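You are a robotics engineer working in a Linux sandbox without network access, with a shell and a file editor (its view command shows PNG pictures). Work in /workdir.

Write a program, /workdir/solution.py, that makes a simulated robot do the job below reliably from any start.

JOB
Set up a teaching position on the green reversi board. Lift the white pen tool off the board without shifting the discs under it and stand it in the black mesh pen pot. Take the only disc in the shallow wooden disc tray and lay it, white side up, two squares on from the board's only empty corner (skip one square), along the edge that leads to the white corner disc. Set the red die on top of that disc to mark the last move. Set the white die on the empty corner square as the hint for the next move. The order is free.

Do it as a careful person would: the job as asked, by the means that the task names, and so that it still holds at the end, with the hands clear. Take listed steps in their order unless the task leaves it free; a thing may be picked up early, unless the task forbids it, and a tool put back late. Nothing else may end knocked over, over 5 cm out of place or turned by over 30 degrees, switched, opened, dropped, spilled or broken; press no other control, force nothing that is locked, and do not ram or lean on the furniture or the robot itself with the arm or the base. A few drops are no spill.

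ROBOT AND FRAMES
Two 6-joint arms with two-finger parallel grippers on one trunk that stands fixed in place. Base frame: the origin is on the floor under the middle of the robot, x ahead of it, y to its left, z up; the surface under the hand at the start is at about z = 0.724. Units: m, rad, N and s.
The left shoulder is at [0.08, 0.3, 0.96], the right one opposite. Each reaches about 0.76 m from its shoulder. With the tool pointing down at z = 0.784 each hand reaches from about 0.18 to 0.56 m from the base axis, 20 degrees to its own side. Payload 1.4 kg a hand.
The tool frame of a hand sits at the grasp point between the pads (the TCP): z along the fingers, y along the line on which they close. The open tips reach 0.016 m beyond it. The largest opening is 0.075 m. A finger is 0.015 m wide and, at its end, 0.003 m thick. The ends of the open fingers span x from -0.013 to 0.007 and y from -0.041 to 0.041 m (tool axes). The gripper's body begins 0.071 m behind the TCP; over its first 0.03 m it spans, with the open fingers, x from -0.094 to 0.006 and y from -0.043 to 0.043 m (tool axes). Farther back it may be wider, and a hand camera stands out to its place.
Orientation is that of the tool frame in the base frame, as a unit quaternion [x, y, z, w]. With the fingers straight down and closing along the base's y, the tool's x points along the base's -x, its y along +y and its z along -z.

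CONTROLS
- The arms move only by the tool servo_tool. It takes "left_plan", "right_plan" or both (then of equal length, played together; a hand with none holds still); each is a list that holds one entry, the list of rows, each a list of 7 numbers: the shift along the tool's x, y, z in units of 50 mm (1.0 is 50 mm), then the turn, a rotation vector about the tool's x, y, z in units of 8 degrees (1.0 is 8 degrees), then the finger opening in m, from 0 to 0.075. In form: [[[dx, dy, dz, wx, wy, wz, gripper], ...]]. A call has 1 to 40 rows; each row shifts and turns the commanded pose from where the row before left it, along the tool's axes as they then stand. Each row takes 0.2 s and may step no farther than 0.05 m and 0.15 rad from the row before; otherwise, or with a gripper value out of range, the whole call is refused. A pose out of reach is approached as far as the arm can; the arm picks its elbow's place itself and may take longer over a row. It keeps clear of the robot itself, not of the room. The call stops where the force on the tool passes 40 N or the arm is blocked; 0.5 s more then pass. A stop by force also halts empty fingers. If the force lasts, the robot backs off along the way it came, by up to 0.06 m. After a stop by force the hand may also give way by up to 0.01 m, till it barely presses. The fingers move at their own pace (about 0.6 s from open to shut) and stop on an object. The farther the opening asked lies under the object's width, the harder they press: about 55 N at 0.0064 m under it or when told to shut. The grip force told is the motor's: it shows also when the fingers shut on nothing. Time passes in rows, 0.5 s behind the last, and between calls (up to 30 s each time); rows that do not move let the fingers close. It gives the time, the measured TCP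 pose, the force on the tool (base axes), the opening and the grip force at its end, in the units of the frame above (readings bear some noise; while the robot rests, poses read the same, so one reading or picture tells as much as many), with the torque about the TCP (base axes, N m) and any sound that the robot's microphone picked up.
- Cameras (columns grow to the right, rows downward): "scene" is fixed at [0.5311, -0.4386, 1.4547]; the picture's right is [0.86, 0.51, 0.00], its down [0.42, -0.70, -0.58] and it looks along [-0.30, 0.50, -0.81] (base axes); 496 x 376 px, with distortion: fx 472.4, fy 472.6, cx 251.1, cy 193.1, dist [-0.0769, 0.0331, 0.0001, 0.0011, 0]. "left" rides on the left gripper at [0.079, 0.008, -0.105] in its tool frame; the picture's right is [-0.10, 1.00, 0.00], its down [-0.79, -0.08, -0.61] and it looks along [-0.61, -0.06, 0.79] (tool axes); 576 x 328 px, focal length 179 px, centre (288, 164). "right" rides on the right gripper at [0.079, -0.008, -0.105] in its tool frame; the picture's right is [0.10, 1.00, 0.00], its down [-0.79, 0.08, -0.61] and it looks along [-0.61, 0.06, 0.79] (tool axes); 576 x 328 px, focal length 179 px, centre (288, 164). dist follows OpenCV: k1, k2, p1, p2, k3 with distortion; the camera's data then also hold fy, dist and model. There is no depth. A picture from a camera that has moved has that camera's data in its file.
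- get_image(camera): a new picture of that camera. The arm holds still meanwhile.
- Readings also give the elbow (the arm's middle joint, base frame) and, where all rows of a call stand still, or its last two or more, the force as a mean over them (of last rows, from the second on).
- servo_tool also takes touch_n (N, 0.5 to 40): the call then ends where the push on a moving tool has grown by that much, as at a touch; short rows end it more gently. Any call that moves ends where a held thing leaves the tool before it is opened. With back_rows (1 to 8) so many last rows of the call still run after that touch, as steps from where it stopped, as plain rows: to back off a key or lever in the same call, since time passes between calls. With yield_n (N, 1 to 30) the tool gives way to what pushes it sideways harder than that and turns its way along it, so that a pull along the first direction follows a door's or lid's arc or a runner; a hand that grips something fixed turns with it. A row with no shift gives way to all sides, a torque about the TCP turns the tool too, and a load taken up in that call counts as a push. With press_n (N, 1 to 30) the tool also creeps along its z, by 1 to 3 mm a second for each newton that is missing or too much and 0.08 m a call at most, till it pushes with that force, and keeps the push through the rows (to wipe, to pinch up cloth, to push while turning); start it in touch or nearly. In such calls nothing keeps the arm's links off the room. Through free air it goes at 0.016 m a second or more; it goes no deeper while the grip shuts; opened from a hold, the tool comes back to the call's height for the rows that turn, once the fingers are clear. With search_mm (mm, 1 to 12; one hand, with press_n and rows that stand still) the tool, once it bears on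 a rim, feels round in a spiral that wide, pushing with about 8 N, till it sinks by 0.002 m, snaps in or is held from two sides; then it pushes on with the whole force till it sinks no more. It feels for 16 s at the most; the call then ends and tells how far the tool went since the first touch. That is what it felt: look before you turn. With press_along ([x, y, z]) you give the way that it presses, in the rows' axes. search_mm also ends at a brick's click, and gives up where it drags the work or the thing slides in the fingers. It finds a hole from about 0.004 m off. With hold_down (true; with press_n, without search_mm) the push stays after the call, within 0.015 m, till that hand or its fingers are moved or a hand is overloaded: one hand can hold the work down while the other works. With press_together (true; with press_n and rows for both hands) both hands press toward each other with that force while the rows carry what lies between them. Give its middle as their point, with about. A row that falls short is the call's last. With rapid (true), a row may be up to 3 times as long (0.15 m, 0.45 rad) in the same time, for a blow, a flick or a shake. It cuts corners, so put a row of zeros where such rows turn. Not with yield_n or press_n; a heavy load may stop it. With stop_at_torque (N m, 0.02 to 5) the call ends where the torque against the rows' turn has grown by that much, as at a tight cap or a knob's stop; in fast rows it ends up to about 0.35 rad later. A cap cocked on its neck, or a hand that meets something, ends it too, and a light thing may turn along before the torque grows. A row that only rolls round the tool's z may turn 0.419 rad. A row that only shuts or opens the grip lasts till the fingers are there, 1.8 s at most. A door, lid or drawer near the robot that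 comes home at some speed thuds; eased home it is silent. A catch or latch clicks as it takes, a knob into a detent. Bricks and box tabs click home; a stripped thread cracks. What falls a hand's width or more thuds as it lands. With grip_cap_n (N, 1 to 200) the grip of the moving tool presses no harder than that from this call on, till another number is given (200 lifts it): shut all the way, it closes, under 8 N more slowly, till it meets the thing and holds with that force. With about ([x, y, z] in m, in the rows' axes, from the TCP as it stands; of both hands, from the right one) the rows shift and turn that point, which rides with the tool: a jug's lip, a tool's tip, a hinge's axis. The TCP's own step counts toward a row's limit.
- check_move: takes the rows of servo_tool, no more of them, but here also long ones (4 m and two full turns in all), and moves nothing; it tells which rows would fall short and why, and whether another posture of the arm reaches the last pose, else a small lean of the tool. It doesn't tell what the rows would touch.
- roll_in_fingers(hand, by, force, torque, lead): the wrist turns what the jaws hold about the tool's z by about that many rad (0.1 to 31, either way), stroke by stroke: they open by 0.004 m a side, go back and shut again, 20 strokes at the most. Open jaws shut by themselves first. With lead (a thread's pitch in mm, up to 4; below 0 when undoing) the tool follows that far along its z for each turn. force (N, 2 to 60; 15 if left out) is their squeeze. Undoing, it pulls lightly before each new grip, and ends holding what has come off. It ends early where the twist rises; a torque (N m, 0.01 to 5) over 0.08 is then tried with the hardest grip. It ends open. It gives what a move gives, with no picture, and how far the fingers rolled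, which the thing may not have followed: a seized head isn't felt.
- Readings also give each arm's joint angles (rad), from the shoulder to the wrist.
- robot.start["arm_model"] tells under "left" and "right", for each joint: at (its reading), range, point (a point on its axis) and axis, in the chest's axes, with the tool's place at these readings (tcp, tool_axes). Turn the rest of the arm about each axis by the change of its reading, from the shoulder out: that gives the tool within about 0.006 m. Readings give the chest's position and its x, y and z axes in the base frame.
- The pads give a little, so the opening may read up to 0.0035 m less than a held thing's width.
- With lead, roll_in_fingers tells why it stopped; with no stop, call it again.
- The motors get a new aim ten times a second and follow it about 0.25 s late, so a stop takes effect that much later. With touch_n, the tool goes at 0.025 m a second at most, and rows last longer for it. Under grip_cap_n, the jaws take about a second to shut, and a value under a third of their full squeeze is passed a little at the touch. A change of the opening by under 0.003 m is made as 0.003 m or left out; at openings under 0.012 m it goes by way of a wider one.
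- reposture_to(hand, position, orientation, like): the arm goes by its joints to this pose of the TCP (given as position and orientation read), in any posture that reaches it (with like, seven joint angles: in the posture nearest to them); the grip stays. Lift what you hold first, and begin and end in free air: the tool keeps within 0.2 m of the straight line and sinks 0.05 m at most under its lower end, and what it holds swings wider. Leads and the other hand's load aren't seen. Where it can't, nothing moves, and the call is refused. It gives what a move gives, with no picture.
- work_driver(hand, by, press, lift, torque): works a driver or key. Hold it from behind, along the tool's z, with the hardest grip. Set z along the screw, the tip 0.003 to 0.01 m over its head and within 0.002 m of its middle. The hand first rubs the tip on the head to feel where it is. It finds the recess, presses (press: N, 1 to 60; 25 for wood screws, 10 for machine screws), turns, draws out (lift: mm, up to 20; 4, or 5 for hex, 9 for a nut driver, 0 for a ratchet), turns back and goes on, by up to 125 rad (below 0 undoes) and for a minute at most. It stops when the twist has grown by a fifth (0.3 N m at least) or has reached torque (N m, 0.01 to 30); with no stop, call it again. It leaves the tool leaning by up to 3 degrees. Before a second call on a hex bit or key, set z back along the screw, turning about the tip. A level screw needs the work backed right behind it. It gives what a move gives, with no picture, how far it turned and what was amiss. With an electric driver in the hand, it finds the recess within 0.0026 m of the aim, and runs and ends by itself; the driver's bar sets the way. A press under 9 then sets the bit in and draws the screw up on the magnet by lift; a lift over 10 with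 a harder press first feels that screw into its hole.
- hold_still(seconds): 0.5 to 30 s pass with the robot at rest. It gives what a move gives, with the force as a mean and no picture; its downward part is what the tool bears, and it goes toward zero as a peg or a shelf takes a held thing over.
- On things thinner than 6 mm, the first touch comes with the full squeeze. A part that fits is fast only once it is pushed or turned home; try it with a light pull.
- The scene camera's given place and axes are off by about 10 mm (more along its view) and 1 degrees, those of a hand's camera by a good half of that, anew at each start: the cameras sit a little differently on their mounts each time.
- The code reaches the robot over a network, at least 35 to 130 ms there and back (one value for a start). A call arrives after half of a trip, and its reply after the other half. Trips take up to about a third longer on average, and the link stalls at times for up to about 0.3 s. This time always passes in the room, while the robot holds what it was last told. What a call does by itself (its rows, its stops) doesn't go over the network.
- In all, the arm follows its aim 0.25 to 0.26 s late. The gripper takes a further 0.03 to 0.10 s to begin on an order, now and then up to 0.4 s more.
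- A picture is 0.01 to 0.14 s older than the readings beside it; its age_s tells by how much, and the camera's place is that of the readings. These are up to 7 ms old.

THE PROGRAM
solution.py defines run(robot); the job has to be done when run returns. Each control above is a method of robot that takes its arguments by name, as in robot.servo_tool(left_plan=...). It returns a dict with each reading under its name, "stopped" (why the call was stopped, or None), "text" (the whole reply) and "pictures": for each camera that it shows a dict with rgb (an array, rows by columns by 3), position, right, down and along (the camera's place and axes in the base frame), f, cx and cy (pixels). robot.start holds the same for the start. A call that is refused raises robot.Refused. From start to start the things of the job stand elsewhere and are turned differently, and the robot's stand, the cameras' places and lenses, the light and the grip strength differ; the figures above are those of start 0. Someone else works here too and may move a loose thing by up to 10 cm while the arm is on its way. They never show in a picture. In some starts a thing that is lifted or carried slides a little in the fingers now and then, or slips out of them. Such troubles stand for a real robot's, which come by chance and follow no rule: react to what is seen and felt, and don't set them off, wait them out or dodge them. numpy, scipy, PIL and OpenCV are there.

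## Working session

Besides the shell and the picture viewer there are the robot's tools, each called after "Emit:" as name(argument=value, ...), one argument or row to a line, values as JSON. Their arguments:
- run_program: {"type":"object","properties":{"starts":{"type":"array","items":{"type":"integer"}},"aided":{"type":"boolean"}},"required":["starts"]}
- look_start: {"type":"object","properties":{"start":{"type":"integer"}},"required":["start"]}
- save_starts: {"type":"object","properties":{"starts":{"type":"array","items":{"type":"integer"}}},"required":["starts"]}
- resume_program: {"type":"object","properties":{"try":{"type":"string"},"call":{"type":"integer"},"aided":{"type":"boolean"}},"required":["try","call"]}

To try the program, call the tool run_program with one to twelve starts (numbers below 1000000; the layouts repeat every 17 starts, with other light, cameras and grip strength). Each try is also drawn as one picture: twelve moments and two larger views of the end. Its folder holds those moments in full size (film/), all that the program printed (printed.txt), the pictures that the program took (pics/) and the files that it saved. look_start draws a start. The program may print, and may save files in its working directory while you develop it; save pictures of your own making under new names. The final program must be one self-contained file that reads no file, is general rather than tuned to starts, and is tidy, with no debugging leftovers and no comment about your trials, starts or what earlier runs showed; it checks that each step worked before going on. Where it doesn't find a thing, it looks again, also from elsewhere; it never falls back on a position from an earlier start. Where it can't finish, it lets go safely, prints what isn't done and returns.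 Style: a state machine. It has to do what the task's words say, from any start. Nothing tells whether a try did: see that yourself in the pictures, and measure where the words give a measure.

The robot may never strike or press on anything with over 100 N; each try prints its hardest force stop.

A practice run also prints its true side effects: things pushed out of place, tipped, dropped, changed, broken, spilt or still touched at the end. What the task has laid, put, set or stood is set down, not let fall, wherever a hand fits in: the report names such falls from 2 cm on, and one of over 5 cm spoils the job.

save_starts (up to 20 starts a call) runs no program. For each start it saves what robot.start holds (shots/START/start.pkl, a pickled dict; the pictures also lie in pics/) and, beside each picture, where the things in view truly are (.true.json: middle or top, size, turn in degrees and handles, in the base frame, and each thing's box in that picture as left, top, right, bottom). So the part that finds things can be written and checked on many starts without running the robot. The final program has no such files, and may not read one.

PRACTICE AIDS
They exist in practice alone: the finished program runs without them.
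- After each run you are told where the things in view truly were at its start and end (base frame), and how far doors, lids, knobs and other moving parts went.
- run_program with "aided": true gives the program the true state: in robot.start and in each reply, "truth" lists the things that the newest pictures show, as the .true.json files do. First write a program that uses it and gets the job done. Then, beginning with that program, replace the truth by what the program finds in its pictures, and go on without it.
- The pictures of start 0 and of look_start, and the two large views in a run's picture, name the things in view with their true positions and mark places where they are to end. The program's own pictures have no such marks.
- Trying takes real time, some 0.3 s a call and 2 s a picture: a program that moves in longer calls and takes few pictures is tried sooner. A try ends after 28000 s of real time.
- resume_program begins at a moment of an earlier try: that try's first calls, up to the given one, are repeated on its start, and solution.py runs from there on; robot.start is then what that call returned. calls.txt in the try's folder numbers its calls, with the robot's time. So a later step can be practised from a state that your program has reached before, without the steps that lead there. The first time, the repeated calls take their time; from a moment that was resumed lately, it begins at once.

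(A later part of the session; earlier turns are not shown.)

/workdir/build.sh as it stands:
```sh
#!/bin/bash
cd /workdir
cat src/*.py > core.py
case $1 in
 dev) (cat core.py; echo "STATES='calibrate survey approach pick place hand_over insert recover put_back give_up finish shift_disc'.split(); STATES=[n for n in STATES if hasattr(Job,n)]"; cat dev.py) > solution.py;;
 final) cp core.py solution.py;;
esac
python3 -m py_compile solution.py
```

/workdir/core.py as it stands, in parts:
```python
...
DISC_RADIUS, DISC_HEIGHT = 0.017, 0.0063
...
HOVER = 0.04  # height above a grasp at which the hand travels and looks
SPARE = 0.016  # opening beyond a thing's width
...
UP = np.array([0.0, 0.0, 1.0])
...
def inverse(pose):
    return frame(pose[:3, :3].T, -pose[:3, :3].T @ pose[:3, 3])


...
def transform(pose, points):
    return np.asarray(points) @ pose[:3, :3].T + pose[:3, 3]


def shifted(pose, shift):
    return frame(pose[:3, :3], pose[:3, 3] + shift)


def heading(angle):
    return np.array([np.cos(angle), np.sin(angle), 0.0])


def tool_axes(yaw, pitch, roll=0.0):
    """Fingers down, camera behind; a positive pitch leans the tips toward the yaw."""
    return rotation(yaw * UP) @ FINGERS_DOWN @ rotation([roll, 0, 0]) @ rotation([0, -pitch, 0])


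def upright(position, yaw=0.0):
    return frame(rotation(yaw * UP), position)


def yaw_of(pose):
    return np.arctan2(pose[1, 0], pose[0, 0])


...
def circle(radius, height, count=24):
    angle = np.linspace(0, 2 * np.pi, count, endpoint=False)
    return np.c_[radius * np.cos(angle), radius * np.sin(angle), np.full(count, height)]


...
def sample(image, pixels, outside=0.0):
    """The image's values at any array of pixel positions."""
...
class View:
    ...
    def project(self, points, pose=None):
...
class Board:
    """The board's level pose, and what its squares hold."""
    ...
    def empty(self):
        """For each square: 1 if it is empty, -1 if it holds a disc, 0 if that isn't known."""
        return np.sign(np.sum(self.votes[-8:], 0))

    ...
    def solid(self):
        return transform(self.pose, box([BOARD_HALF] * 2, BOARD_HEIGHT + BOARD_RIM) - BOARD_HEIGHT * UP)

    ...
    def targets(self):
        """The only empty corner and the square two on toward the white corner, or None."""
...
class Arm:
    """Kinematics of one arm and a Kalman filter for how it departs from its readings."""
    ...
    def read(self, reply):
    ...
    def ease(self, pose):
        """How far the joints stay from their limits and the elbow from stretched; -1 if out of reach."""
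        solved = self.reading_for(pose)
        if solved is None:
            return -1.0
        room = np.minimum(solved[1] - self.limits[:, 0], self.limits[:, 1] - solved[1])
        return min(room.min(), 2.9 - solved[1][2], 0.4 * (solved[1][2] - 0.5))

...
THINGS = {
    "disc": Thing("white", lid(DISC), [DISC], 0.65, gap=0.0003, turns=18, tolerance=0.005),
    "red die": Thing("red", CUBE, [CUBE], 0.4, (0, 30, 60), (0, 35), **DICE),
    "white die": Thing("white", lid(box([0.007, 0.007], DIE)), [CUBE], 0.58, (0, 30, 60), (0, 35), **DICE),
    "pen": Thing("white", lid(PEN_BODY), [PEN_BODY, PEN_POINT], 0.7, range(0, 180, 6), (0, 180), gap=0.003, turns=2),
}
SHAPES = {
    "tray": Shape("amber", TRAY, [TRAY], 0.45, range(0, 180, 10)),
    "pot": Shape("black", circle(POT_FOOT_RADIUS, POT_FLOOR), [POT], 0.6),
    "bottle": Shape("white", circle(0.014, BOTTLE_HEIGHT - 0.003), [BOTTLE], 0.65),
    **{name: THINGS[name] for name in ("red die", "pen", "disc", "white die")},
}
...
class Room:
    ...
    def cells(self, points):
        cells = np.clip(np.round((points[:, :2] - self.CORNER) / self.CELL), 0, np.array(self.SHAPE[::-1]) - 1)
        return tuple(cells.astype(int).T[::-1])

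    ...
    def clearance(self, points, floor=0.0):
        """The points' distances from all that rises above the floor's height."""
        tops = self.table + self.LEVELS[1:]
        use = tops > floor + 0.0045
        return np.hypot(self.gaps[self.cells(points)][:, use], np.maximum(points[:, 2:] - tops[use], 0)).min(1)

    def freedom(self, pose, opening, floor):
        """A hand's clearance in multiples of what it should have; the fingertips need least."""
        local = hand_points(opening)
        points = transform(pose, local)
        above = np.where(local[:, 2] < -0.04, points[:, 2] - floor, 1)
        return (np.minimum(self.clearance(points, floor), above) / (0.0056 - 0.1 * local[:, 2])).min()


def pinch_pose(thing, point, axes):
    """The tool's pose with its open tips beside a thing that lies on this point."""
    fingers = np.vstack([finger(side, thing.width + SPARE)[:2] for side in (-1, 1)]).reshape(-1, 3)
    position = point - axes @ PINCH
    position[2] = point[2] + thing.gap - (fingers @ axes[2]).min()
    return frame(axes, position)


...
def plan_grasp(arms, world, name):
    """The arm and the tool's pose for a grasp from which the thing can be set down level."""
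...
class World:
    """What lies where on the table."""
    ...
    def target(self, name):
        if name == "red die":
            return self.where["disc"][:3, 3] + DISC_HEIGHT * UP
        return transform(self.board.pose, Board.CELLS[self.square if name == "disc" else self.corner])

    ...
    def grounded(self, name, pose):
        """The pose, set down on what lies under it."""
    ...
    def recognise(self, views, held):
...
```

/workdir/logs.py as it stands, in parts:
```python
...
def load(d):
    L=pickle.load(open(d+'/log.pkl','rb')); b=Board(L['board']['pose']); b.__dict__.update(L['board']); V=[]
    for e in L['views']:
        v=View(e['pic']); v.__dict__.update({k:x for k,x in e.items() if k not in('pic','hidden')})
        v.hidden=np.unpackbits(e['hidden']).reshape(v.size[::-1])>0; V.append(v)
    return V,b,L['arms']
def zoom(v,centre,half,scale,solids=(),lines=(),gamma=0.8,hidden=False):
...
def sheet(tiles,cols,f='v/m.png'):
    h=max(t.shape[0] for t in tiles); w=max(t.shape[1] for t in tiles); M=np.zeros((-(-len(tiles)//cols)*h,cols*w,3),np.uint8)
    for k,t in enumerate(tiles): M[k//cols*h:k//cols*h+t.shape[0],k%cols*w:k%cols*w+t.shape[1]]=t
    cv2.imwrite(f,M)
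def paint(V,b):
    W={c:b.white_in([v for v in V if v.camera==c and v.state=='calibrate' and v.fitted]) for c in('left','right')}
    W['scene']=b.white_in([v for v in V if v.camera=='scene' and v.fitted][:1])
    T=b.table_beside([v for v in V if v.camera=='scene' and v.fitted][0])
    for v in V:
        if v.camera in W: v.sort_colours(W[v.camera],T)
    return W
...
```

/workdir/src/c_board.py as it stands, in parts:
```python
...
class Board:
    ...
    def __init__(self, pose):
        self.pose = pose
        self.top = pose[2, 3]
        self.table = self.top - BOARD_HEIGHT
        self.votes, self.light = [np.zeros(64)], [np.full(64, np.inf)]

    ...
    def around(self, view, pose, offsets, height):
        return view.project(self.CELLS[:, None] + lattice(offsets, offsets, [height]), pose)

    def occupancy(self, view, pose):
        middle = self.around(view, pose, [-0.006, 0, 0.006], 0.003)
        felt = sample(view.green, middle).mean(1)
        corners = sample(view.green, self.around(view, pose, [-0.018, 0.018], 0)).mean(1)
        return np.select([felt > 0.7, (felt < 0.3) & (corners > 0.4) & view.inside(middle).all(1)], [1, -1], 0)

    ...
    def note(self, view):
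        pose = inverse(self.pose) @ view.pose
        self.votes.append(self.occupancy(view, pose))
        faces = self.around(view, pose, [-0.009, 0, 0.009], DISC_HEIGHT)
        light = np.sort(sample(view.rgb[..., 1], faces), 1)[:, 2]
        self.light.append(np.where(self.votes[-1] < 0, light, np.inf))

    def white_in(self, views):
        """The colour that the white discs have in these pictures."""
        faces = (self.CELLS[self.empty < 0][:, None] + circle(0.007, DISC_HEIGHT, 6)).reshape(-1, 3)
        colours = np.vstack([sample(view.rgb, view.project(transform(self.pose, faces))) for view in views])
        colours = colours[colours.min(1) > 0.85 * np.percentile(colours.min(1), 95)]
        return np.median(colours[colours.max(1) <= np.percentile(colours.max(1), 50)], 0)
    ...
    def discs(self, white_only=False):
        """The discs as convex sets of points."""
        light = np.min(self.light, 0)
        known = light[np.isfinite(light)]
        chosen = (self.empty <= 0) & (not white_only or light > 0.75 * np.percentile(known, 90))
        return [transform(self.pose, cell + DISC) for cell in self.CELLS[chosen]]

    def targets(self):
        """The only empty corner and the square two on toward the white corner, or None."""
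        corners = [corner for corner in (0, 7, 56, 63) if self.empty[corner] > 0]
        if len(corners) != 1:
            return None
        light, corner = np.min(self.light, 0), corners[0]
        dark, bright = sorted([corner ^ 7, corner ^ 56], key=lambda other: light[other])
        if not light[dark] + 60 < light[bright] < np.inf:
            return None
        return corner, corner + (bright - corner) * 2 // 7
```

```bash
cd /workdir && cat > an43.py <<'E'
from logs import *
for d in sorted(glob.glob('runs/014_start*'))+sorted(glob.glob('runs/012_start*')):
    L=pickle.load(open(d+'/log.pkl','rb')); b=Board(L['board']['pose']); b.__dict__.update(L['board'])
    li=np.array(b.light)[:9]
    print(d,b.targets(),[int(b.empty[c]) for c in (0,7,56,63)],[np.min(li,0)[c] for c in (0,7,56,63)])
    if '118' in d:
        print(li[:,[0,7,56,63]].T); print(np.array(b.votes)[:9,[0,7,56,63]].T); print(b.empty.reshape(8,8)); print(np.min(b.light,0).reshape(8,8))
E
python3 an43.py; for s in 112 114 120; do echo "#### $s"; grep -E "recognise|==|fit [a-z]|Trouble|fit False" runs/014_start$s/trace.txt | grep -B6 -A5 Trouble | cut -c1-260; done
```

```text
runs/014_start111 (7, 23) [-1, 1, -1, -1] [np.float64(7.275390625), np.float64(inf), np.float64(15.2734375), np.float64(212.015625)]
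runs/014_start112 (7, 23) [-1, 1, -1, -1] [np.float64(7.609375), np.float64(inf), np.float64(13.98828125), np.float64(215.7607421875)]
runs/014_start113 (7, 23) [-1, 1, -1, -1] [np.float64(9.4140625), np.float64(inf), np.float64(13.6875), np.float64(228.5224609375)]
runs/014_start114 (7, 23) [-1, 1, -1, -1] [np.float64(6.1611328125), np.float64(inf), np.float64(20.451171875), np.float64(237.0)]
runs/014_start116 (7, 23) [-1, 1, -1, -1] [np.float64(13.685546875), np.float64(inf), np.float64(24.3359375), np.float64(231.0)]
runs/014_start117 (7, 23) [-1, 1, -1, -1] [np.float64(9.984375), np.float64(inf), np.float64(25.94140625), np.float64(240.09375)]
runs/014_start118 None [-1, 1, -1, -1] [np.float64(8.560546875), np.float64(inf), np.float64(26.0234375), np.float64(46.001953125)]
[[  inf   8.6  13.7  13.3   inf  31.3  33.7  26.3  28.5]
 [  inf   inf   inf   inf   inf   inf   inf   inf   inf]
 [  inf   inf   inf  30.9  26.   56.1  51.2  58.3  50. ]
 [  inf   inf  46.  253.2   inf   inf 226.4 244.7   inf]]
[[ 0. -1. -1. -1.  0. -1. -1. -1. -1.]
 [ 0.  1.  1.  0.  1.  1.  1.  1.  1.]
 [ 0.  0.  0. -1. -1. -1. -1. -1. -1.]
 [ 0.  0. -1. -1.  0.  0. -1. -1.  0.]]
[[-1 -1 -1 -1 -1 -1  1  1]
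 [-1 -1 -1 -1 -1 -1 -1  1]
 [-1 -1 -1 -1 -1 -1  1  1]
 [-1 -1 -1 -1 -1 -1 -1  1]
 [-1 -1 -1 -1 -1 -1 -1  1]
 [-1 -1 -1 -1 -1 -1 -1 -1]
 [ 1 -1 -1  1  1 -1 -1  1]
 [-1 -1 -1  1  1 -1  1 -1]]
[[  8.6   9.7   8.    5.6   6.9   5.    inf   inf]
 [  6.2   7.1   2.2   1.9   0.8   1.9   3.4   inf]
 [ 12.5   7.5  11.4 204.2  10.5   9.5   inf   inf]
 [ 13.6  14.3  47.4   6.7 203.   87.5  56.5   inf]
 [ 14.2  16.8  14.2  14.7  32.6  18.8  44.5   inf]
 [ 23.8  14.8  15.5  33.7  14.9  15.2  20.2 200.8]
 [  inf  18.1  15.1   inf  27.2  14.9  21.1   inf]
 [ 23.4  68.6  19.8   inf  34.   18.   19.5  46. ]]
runs/014_start119 (7, 23) [-1, 1, -1, -1] [np.float64(8.9765625), np.float64(inf), np.float64(17.3359375), np.float64(232.3662109375)]
runs/014_start120 (7, 23) [-1, 1, -1, -1] [np.float64(11.015625), np.float64(inf), np.float64(19.3212890625), np.float64(224.517578125)]
runs/014_start121 (7, 23) [-1, 1, -1, -1] [np.float64(8.392578125), np.float64(inf), np.float64(14.806640625), np.float64(229.90625)]
runs/014_start122 (7, 23) [-1, 1, -1, -1] [np.float64(10.732421875), np.float64(inf), np.float64(18.94921875), np.float64(208.396484375)]
runs/014_start123 (7, 23) [-1, 1, -1, -1] [np.float64(8.794921875), np.float64(inf), np.float64(15.0), np.float64(209.83203125)]
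runs/012_start0 (7, 23) [-1, 1, -1, -1] [np.float64(8.267578125), np.float64(inf), np.float64(16.25), np.float64(222.44921875)]
runs/012_start100 (7, 23) [-1, 1, -1, -1] [np.float64(6.73828125), np.float64(inf), np.float64(10.21875), np.float64(234.0244140625)]
runs/012_start3 (7, 23) [-1, 1, -1, -1] [np.float64(15.095703125), np.float64(inf), np.float64(22.0), np.float64(241.68359375)]
#### 112
== place disc cpu 9 call 48
   [54] fit disc q 0.99 moved [ 0.6 -1.2  0. ]
== survey disc cpu 9 call 58
   [66] recognise 4 tray e[0.2 1.  0. ] pot e[-2.2  1.9  0. ] bottle [618.5 162.5 719. ] red die e[0.3 0.3 0. ] pen e[-3.3  0.5  0.3] disc e[ 0.6 -0.4  0. ] white die e[0.7 0.1 0. ] end 0.14 off [0.6, 235.4, 298.4]
== approach red die cpu 11 call 66
   [69] fit red die q 0.00 moved [50.6  0.2 44. ]
Trouble: the red die isn't where it was.
== recover red die cpu 13 call 69
== survey red die cpu 13 call 70
   [78] look left fit False
   [78] recognise 4 tray e[0.3 1.  0. ] pot e[-2.7  1.2  0. ] bottle [618.5 162.7 719. ] red die e[-0.2 -0.1  0. ] pen e[-3.4  0.4  0.3] disc e[ 0.7 -0.3  0. ] white die e[0.7 0.1 0. ] end 0.13 off [0.4, 175.9, 298.3]
== approach red die cpu 16 call 78
--
   [110] look left fit False true in tool [20.1 -8.6 35.5] tilt 0
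   [110] fit white die q 0.95 moved [ 0.8  0.7 11.2]
== pick white die cpu 21 call 110
== place white die cpu 21 call 115
   [117] look left fit False true in tool [ 5.3 -1.  12.2] tilt 1 held [ 3.5  0.  16.4]
   [119] look left fit False true in tool [ 4.5 -1.  12.9] tilt 1 held [ 3.5  0.  16.4]
Trouble: the board isn't where it was.
== recover white die cpu 21 call 119
   [128] recognise 4 tray e[-0.1  0.4  0. ] pot e[-0.1 -1.6  0. ] bottle [618.8 161.8 719. ] red die e[0.1 0.7 0.3] pen e[-2.9  0.2  0.3] disc e[0.5 0.1 0. ] white die ? end 0.00 off [0.5, 2.1]
== place white die cpu 23 call 128
   [132] look left fit False true in tool [ 4.1 -0.3 12.7] tilt 1 held [ 3.5  0.  16.4]
== survey white die cpu 24 call 137
#### 114
== place red die cpu 14 call 76
== survey red die cpu 15 call 87
   [95] look left fit False
   [95] recognise 4 tray e[0.1 2.1 0. ] pot e[-1.9  1.5  0. ] bottle [647.7 181.7 716.3] red die e[ 0.5 -0.2  0.3] pen e[-2.4  0.2  0.3] disc e[ 0.5 -0.5  0. ] white die e[0.8 0.3 0. ] end 0.06 off [2.9, 5.5, 131.2]
== approach white die cpu 17 call 95
   [98] fit white die q 0.00 moved [32.6  1.7  2.9]
Trouble: the white die isn't where it was.
== recover white die cpu 19 call 98
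== survey white die cpu 19 call 99
   [107] look left fit False
   [107] recognise 4 tray e[0.  2.2 0. ] pot e[-1.3  1.4  0. ] bottle [647.2 181.6 716.3] red die e[ 0.7 -0.2  0.3] pen e[-2.2  0.2  0.3] disc e[ 0.5 -0.5 -0. ] white die e[0.4 0.6 0. ] end 0.08 off [2.9, 5.7, 197.6]
== approach white die cpu 22 call 107
#### 120
   [127] fit pen q 0.96 moved [-1.1 -0.  -0. ]
== pick pen cpu 21 call 127
== hand_over pen cpu 22 call 132
== insert pen cpu 23 call 144
   [147] fit pot q 0.89 moved [ 8.2 -2.6  0. ]
   [147] fit pot q 0.89 moved [0. 0. 0.]
Trouble: the pot isn't where it was.
== recover pen cpu 23 call 147
   [155] recognise 4 tray e[-0.3  1.   0. ] pot e[ 1.1 -1.3  0. ] bottle [622.  172.7 736.1] red die e[1.  0.8 0.3] pen ? disc e[0.4 0.5 0. ] white die e[ 0.8 -0.1  0. ] end 0.23 off [1.7, 0.9, 2.0]
== insert pen cpu 25 call 155
   [158] fit pot q 0.89 moved [4.4 0.7 0. ]
   [158] fit pot q 0.89 moved [0. 0. 0.]
```

```bash
cd /workdir && cat > an44.py <<'E'
from logs import *
V,b,A=load('runs/014_start118')
T=[]
for v in [v for v in V if v.state=='calibrate'][:5]:
    if v.camera=='right':
        img=v.rgb[...,::-1].astype(np.uint8).copy(); img[v.hidden,0]=160
        for c in (0,7,56,63): cv2.circle(img,tuple(int(x) for x in v.project(transform(b.pose,Board.CELLS[c]))),4,(0,0,255),1)
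        cv2.putText(img,'%d %s'%(v.call,v.fitted),(3,14),0,0.5,(0,255,255),1); T.append(img)
sheet(T,2)
E
python3 an44.py
```

```text
(no output)
```

View /workdir/v/m.png

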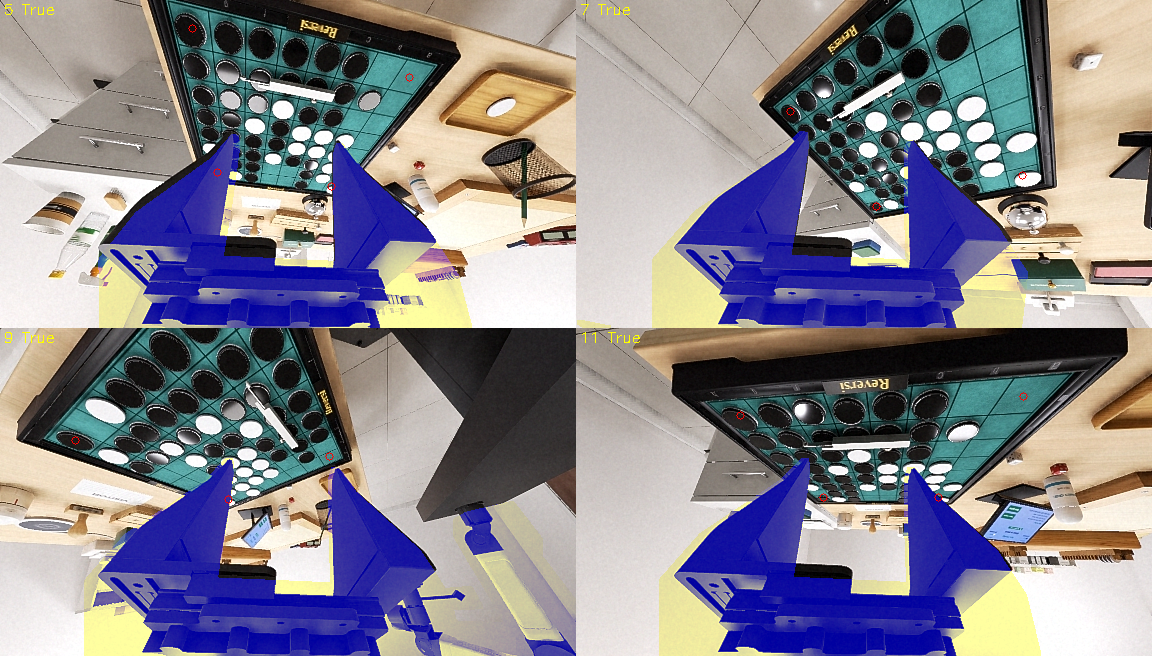

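```bash
cd /workdir && cat > an45.py <<'E'
from logs import *
for d in sorted(sum([glob.glob('runs/%s_start*'%r) for r in sys.argv[1:]],[])):
    try: L=pickle.load(open(d+'/log.pkl','rb'))
    except Exception: continue
    last={}
    for e in L['views']:
        for n,t in e['raw'].items():
            c=np.array(t['centre'])
            if n in last and np.linalg.norm(c-last[n][0])>0.006 and n!='pencil':
                held=(e['name']==n and (e['in_hand'] is not None)) or last[n][3]
                if not held: print(d,n,'call',last[n][2],e['call'],e['state'],e['name'],'from',last[n][0]*1e3,last[n][1],'to',c*1e3,t['yaw'],'tilt',t['tilt'],'d %.0f'%(np.linalg.norm(c-last[n][0])*1e3))
            if n in e['fresh'] or n not in last: last[n]=(c,t['yaw'],e['call'],e['name']==n and e['in_hand'] is not None)
E
python3 an45.py 011 012 014
```

```text
runs/011_start101 red die call 64 67 approach red die from [554.  83. 732.] -1.0 to [497. 116. 732.] -2.0 tilt 0 d 66
runs/011_start110 disc call 34 37 approach disc from [390. 150. 733.] -90.0 to [411. 205. 733.] -89.0 tilt 0 d 59
runs/011_start115 pen call 141 148 survey None from [ 469. -261.  760.] -90.0 to [ 439. -201.  760.] -104.0 tilt 0 d 67
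runs/012_start0 pen call 127 137 survey pen from [ 369. -161.  760.] -90.0 to [ 369. -141.  760.] -95.0 tilt 0 d 20
runs/014_start112 red die call 66 69 approach red die from [523. 180. 732.] -104.0 to [464. 130. 732.] -96.0 tilt 0 d 77
runs/014_start114 white die call 95 98 approach white die from [527.  32. 732.] -105.0 to [595.  50. 732.] -110.0 tilt 0 d 70
runs/014_start122 disc call 37 40 approach disc from [440. 150. 733.] -90.0 to [440. 180. 733.] -90.0 tilt 0 d 30
runs/014_start123 disc call 39 43 approach disc from [440. 200. 733.] -90.0 to [445. 230. 733.] -88.0 tilt 0 d 30
```

```bash
cd /workdir && python3 - <<'E'
p='src/c_board.py'; s=open(p).read()
s=s.replace("self.votes, self.light = [np.zeros(64)], [np.full(64, np.inf)]","self.votes, self.lights = [np.zeros(64)], [[] for _ in self.CELLS]")
s=s.replace("""        pose = inverse(self.pose) @ view.pose
        self.votes.append(self.occupancy(view, pose))
        faces = self.around(view, pose, [-0.009, 0, 0.009], DISC_HEIGHT)
        light = np.sort(sample(view.rgb[..., 1], faces), 1)[:, 2]
        self.light.append(np.where(self.votes[-1] < 0, light, np.inf))
""","""        pose = inverse(self.pose) @ view.pose
        faces = self.around(view, pose, [-0.009, 0, 0.009], DISC_HEIGHT)
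        self.votes.append(self.occupancy(view, pose) * ~sample(np.float32(view.hidden), faces).any(1))
        for cell in np.flatnonzero(self.votes[-1] < 0):
            self.lights[cell].append(np.sort(sample(view.rgb[..., 1], faces[cell]))[2])

    @property
    def light(self):
        \"\"\"How bright the disc on each square looks in most pictures; NaN where none was seen.\"\"\"
        return np.array([np.median(values) if values else np.nan for values in self.lights])
""")
s=s.replace("""        light = np.min(self.light, 0)
        known = light[np.isfinite(light)]
        chosen = (self.empty <= 0) & (not white_only or light > 0.75 * np.percentile(known, 90))
""","""        chosen = self.empty <= 0
        if white_only:
            chosen &= ~(self.light < 0.75 * np.nanpercentile(self.light, 90))
""")
s=s.replace("light, corner = np.min(self.light, 0), corners[0]","light, corner = self.light, corners[0]")
s=s.replace("if not light[dark] + 60 < light[bright] < np.inf:","if not light[bright] - light[dark] > 60:")
open(p,'w').write(s)
p='logs.py'; s=open(p).read()
s=s.replace("    return V,b,L['arms']","""    b.votes,b.lights=[np.zeros(64)],[[] for _ in range(64)]
    cal=[v for v in V if v.state=='calibrate'][:13]
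    for v in cal[:1]+[v for v in cal[1:] if v.fitted][:8]:
        if v.camera=='scene': v.pose=[u for u in V if u.camera=='scene'][-1].pose
        b.note(v)
    b.__dict__.pop('light',None)
    return V,b,L['arms']""")
open(p,'w').write(s)
E
./build.sh dev; cat > an43.py <<'E'
from logs import *
for d in sorted(glob.glob('runs/01[124]_start*')):
    V,b,A=load(d)
    li=b.light
    print(d,b.targets(),[int(b.empty[c]) for c in (0,7,56,63)],li[[0,7,56,63]],[len(b.lights[c]) for c in (0,56,63)],'empty',int((b.empty>0).sum()),'unk',int((b.empty==0).sum()),'white',len(b.discs(True)), np.sort(li[(li>90)&(li<200)]))
E
python3 an43.py
```

```text
runs/011_start100 (7, 23) [-1, 1, -1, -1] [ 11.    nan  19.5 241. ] [7, 7, 5] empty 14 unk 0 white 15 []
runs/011_start101 (7, 23) [-1, 1, -1, -1] [ 23.7   nan  35.8 241.1] [7, 6, 4] empty 14 unk 0 white 15 []
runs/011_start102 (7, 23) [-1, 1, -1, -1] [ 13.7   nan  17.6 224.5] [8, 6, 5] empty 14 unk 0 white 15 []
runs/011_start103 (7, 23) [-1, 1, -1, -1] [ 23.7   nan  28.1 250.3] [7, 6, 5] empty 14 unk 0 white 15 []
runs/011_start104 (7, 23) [-1, 1, -1, -1] [ 19.7   nan  30.3 244.8] [7, 5, 4] empty 14 unk 0 white 15 []
runs/011_start105 (7, 23) [-1, 1, -1, -1] [ 16.5   nan  31.2 247.7] [7, 7, 5] empty 14 unk 0 white 15 []
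runs/011_start106 (7, 23) [-1, 1, -1, -1] [ 20.    nan  39.2 235.9] [8, 5, 5] empty 14 unk 0 white 15 []
runs/011_start107 (7, 23) [-1, 1, -1, -1] [ 26.6   nan  41.  252.9] [7, 7, 5] empty 14 unk 0 white 15 []
runs/011_start108 (7, 23) [-1, 1, -1, -1] [ 19.8   nan  28.8 250.3] [7, 7, 4] empty 14 unk 0 white 15 []
runs/011_start109 (7, 23) [-1, 1, -1, -1] [ 22.5   nan  32.3 240.1] [7, 6, 4] empty 14 unk 0 white 15 []
runs/011_start110 (7, 23) [-1, 1, -1, -1] [ 18.6   nan  23.1 225.6] [7, 6, 5] empty 14 unk 0 white 15 []
runs/011_start115 (7, 23) [-1, 1, -1, -1] [ 26.9   nan  46.3 238.9] [8, 7, 4] empty 14 unk 0 white 15 []
runs/012_start0 (7, 23) [-1, 1, -1, -1] [ 16.7   nan  21.2 240.3] [7, 6, 6] empty 14 unk 0 white 15 []
runs/012_start100 (7, 23) [-1, 1, -1, -1] [ 12.1   nan  19.2 241.9] [7, 7, 5] empty 14 unk 0 white 15 []
runs/012_start3 (7, 23) [-1, 1, -1, -1] [ 25.6   nan  55.9 246.5] [7, 7, 5] empty 14 unk 0 white 15 []
runs/014_start111 (7, 23) [-1, 1, -1, -1] [ 17.9   nan  31.4 247.3] [7, 5, 4] empty 14 unk 0 white 15 []
runs/014_start112 (7, 23) [-1, 1, -1, -1] [ 15.4   nan  29.3 228.5] [7, 5, 4] empty 14 unk 0 white 15 []
runs/014_start113 (7, 23) [-1, 1, -1, -1] [ 25.4   nan  35.4 236.8] [7, 6, 5] empty 14 unk 0 white 15 []
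runs/014_start114 (7, 23) [-1, 1, -1, -1] [ 25.1   nan  35.7 249.3] [7, 6, 4] empty 14 unk 0 white 15 []
runs/014_start116 (7, 23) [-1, 1, -1, -1] [ 27.7   nan  48.6 246.9] [7, 5, 4] empty 14 unk 0 white 15 []
runs/014_start117 (7, 23) [-1, 1, -1, -1] [ 19.1   nan  27.9 249.2] [8, 5, 5] empty 14 unk 0 white 15 []
runs/014_start118 (7, 23) [-1, 1, -1, -1] [ 26.3   nan  50.  244.7] [7, 7, 3] empty 14 unk 0 white 15 []
runs/014_start119 (7, 23) [-1, 1, -1, -1] [ 24.4   nan  29.3 242.2] [8, 6, 6] empty 14 unk 0 white 15 []
runs/014_start120 (7, 23) [-1, 1, -1, -1] [ 18.3   nan  27.2 241.2] [6, 6, 4] empty 14 unk 0 white 15 []
runs/014_start121 (7, 23) [-1, 1, -1, -1] [ 13.9   nan  17.6 239. ] [7, 6, 4] empty 14 unk 0 white 15 []
runs/014_start122 (7, 23) [-1, 1, -1, -1] [ 20.5   nan  22.7 238.6] [7, 6, 5] empty 14 unk 0 white 15 []
runs/014_start123 (7, 23) [-1, 1, -1, -1] [ 22.5   nan  21.3 238. ] [8, 6, 5] empty 14 unk 0 white 15 []
```

```bash
cd /workdir && cat > mkworlds.py <<'E'
from logs import *
out={}
for d in sorted(glob.glob('runs/014_start*'))+['runs/012_start0','runs/012_start3','runs/012_start100','runs/011_start106','runs/011_start110','runs/011_start109','runs/011_start107']:
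    if '118' in d: continue
    V,b,A=load(d); paint(V,b); w=World(b)
    S=[v for v in V if v.state=='survey'][:5]
    w.recognise(S,None)
    out[d]=(b.__dict__,{k:v for k,v in w.__dict__.items() if k!='board'},A); print(d,list(w.where),len(w.clutter))
pickle.dump(out,open('worlds.pkl','wb'))
E
python3 mkworlds.py | cut -c1-120
cat > stress.py <<'E'
from logs import *
W=pickle.load(open('worlds.pkl','rb'))
def make(d):
    bd,wd,A=W[d]; b=Board(bd['pose']); b.__dict__.update(bd); w=World(b); w.__dict__.update(copy.deepcopy(wd)); arms={}
    for h in A:
        a=Arm.__new__(Arm); a.__dict__.update(A[h]); arms[h]=a
    return w,arms
def displaced(w,name,rng,gap=0.003,far=0.1):
    room=w.room(name); p0=w.where[name]
    for _ in range(500):
        r=rng.uniform(0.03,far); p=shifted(p0,r*heading(rng.uniform(0,6.3)))@upright([0,0,0],rng.uniform(-.2,.2))
        if abs(w.grounded(name,p)[2,3]-w.grounded(name,p0)[2,3])>0.001: continue
        pts=transform(p,THINGS[name].points if name in THINGS else SHAPES[name].points); pts[:,2]=p[2,3]+0.002
        pts=np.vstack([pts,p[:3,3]+[0,0,0.002]])
        if p[0,3]>w.board.solid()[:,0].min()+0.01 and room.clearance(pts,p[2,3]).min()>=gap+0.002: return p
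if __name__=='__main__':
    name=sys.argv[1]; N=int(sys.argv[2]); rng=np.random.default_rng(int(sys.argv[3]) if len(sys.argv)>3 else 0); bad=[]; t=time.time()
    for k in range(N):
        d=list(W)[k%len(W)]; w,arms=make(d)
        if name!='disc': w.where['disc']=upright(w.target('disc'))
        p=displaced(w,name,rng,far=0.08)
        if p is None: continue
        w.where[name]=p
        try: plan_grasp(arms,w,name)
        except Trouble as e:
            loc=transform(inverse(w.where['tray']),p[:3,3]) if name=='disc' else p[:3,3]
            print(d,loc*1e3,'yaw %.0f'%np.degrees(yaw_of(p)),'gap %.0f'%(1e3*w.room(name).clearance(p[None,:3,3],p[2,3])[0])); bad.append((d,p))
    print(name,len(bad),'of',N,'%.1f s each'%((time.time()-t)/N)); pickle.dump(bad,open('bad_%s.pkl'%name.split()[0],'wb'))
E
(python3 stress.py disc 72 > s1.txt; python3 stress.py pen 72 > s4.txt) & (python3 stress.py "red die" 108 > s2.txt;  python3 stress.py "white die" 108 > s3.txt); wait; cat s1.txt s2.txt s3.txt s4.txt
```

```text
runs/014_start111 ['pot', 'tray', 'bottle', 'red die', 'pen', 'disc', 'white die'] 1099
runs/014_start112 ['pot', 'tray', 'bottle', 'red die', 'pen', 'disc', 'white die'] 436
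runs/014_start113 ['pot', 'tray', 'bottle', 'red die', 'pen', 'disc', 'white die'] 1194
runs/014_start114 ['pot', 'tray', 'bottle', 'red die', 'pen', 'disc', 'white die'] 217
runs/014_start116 ['pot', 'tray', 'bottle', 'red die', 'pen', 'disc', 'white die'] 417
runs/014_start117 ['pot', 'tray', 'bottle', 'red die', 'pen', 'disc', 'white die'] 339
runs/014_start119 ['pot', 'tray', 'bottle', 'red die', 'pen', 'disc', 'white die'] 847
runs/014_start120 ['pot', 'tray', 'bottle', 'red die', 'pen', 'disc', 'white die'] 393
runs/014_start121 ['pot', 'tray', 'bottle', 'red die', 'pen', 'disc', 'white die'] 670
runs/014_start122 ['pot', 'tray', 'bottle', 'red die', 'pen', 'disc', 'white die'] 189
runs/014_start123 ['pot', 'tray', 'bottle', 'red die', 'pen', 'disc', 'white die'] 206
runs/012_start0 ['pot', 'tray', 'bottle', 'red die', 'pen', 'disc', 'white die'] 780
runs/012_start3 ['pot', 'tray', 'bottle', 'red die', 'pen', 'disc', 'white die'] 75
runs/012_start100 ['pot', 'tray', 'bottle', 'red die', 'pen', 'disc', 'white die'] 446
runs/011_start106 ['pot', 'tray', 'bottle', 'red die', 'pen', 'disc', 'white die'] 336
runs/011_start110 ['pot', 'tray', 'bottle', 'red die', 'pen', 'disc', 'white die'] 898
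runs/011_start109 ['pot', 'tray', 'bottle', 'red die', 'pen', 'disc', 'white die'] 674
runs/011_start107 ['pot', 'tray', 'bottle', 'red die', 'pen', 'disc', 'white die'] 12
runs/012_start3 [ 49.4 -21.4   5.5] yaw -5 gap 21
disc 1 of 72 0.9 s each
runs/014_start122 [529.6 222.8 727.4] yaw -31 gap 20
runs/011_start106 [566.4  60.5 734.8] yaw 42 gap 15
runs/014_start112 [587.2 227.9 719. ] yaw -5 gap 52
runs/014_start122 [626.8 211.6 727.4] yaw -12 gap 37
runs/014_start122 [600.4 236.8 727.4] yaw -12 gap 40
runs/012_start3 [655.9 223.3 721.6] yaw -11 gap 40
red die 6 of 108 1.2 s each
runs/014_start116 [606.  212.3 724.3] yaw 1 gap 19
runs/014_start112 [569.6 245.3 719. ] yaw 17 gap 35
runs/014_start116 [550.7 261.6 724.3] yaw -2 gap 33
white die 3 of 108 1.1 s each
runs/014_start114 [ 424.9 -101.   746.6] yaw 84 gap 300
pen 1 of 72 0.1 s each
```

```bash
cd /workdir && cat > an46.py <<'E'
from stress import *
T=[]
for name in ('red die','white die','disc','pen'):
  for d,p in pickle.load(open('bad_%s.pkl'%name.split()[0],'rb')):
    w,arms=make(d); w.where[name]=p
    if name!='disc': w.where['disc']=upright(w.target('disc'))
    room=w.room(name); th=THINGS[name]; res=[]
    for arm in arms.values():
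      for pitch in np.radians([-10,0,6,14,20,26,32,38,46,54]):
        for turn in np.radians(np.arange(0,360,15)):
          for roll in th.rolls:
            g=pinch_pose(th,p[:3,3],tool_axes(yaw_of(p)+turn,pitch,roll)); f=room.freedom(g,th.width+SPARE,p[2,3])
            if f>0.25:
                e=min(arm.ease(g),arm.ease(shifted(g,HOVER*UP)))
                if e>0.02: res.append((round(float(f),2),arm.name,round(np.degrees(pitch)),round(np.degrees(turn)),round(np.degrees(roll)),round(float(e),2)))
    res.sort(reverse=True); print(name,d,p[:3,3]*1e3,len(res),res[:3],'aligned',[r for r in res if r[3]%90==0][:2])
    img=cv2.applyColorMap(np.uint8(np.clip(room.height/0.16,0,1)**0.6*255),cv2.COLORMAP_VIRIDIS); c=room.cells(p[None,:3,3]); cv2.circle(img,(int(c[1][0]),int(c[0][0])),3,(0,0,255),-1)
    T.append(cv2.resize(img[150:350,50:230],None,fx=1.6,fy=1.6,interpolation=0))
sheet(T,4)
E
python3 an46.py
```

```text
red die runs/014_start122 [529.6 222.8 727.4] 50 [(1.74, 'left', -10, 330, -24, 0.21), (1.61, 'left', 38, 120, 16, 0.14), (1.53, 'left', 38, 120, 24, 0.13)] aligned [(0.69, 'left', 0, 0, -24, 0.09), (0.54, 'left', 46, 90, -8, 0.22)]
red die runs/011_start106 [566.4  60.5 734.8] 60 [(1.75, 'left', 38, 225, -16, 0.29), (1.6, 'left', 38, 225, -24, 0.38), (1.52, 'left', 38, 225, -8, 0.17)] aligned []
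red die runs/014_start112 [587.2 227.9 719. ] 16 [(0.53, 'left', 46, 60, 8, 0.41), (0.48, 'left', 14, 30, 0, 0.16), (0.4, 'left', 32, 30, 0, 0.39)] aligned [(0.33, 'left', 32, 0, -24, 0.4)]
red die runs/014_start122 [626.8 211.6 727.4] 2 [(0.37, 'left', 32, 30, 8, 0.17), (0.27, 'left', 38, 30, 8, 0.25)] aligned []
red die runs/014_start122 [600.4 236.8 727.4] 5 [(0.53, 'left', 38, 45, -8, 0.16), (0.53, 'left', 32, 45, -8, 0.03), (0.34, 'left', 46, 90, 16, 0.12)] aligned [(0.34, 'left', 46, 90, 16, 0.12)]
red die runs/012_start3 [655.9 223.3 721.6] 5 [(0.54, 'left', 38, 30, 8, 0.22), (0.44, 'left', 32, 30, 8, 0.12), (0.42, 'left', 46, 30, 8, 0.32)] aligned [(0.36, 'left', 14, 270, -24, 0.13)]
white die runs/014_start116 [606.  212.3 724.3] 2 [(0.28, 'left', 46, 0, 8, 0.46), (0.28, 'left', 38, 285, -8, 0.25)] aligned [(0.28, 'left', 46, 0, 8, 0.46)]
white die runs/014_start112 [569.6 245.3 719. ] 12 [(0.68, 'left', 20, 15, -16, 0.11), (0.55, 'left', 46, 45, 0, 0.34), (0.53, 'left', 46, 60, 8, 0.3)] aligned [(0.34, 'left', 14, 0, -16, 0.1)]
white die runs/014_start116 [550.7 261.6 724.3] 14 [(0.54, 'left', 46, 90, 8, 0.16), (0.54, 'left', 46, 75, -8, 0.06), (0.54, 'left', 46, 60, -8, 0.27)] aligned [(0.54, 'left', 46, 90, 8, 0.16), (0.46, 'left', 46, 90, 16, 0.14)]
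disc runs/012_start3 [459.4 195.3 727.1] 0 [] aligned []
pen runs/014_start114 [ 424.9 -101.   746.6] 164 [(6.61, 'right', 0, 345, 0, 0.33), (6.61, 'right', 0, 330, 0, 0.31), (6.61, 'right', 0, 315, 0, 0.3)] aligned [(6.61, 'right', 0, 270, 0, 0.32), (6.61, 'right', 0, 0, 0, 0.35)]
```

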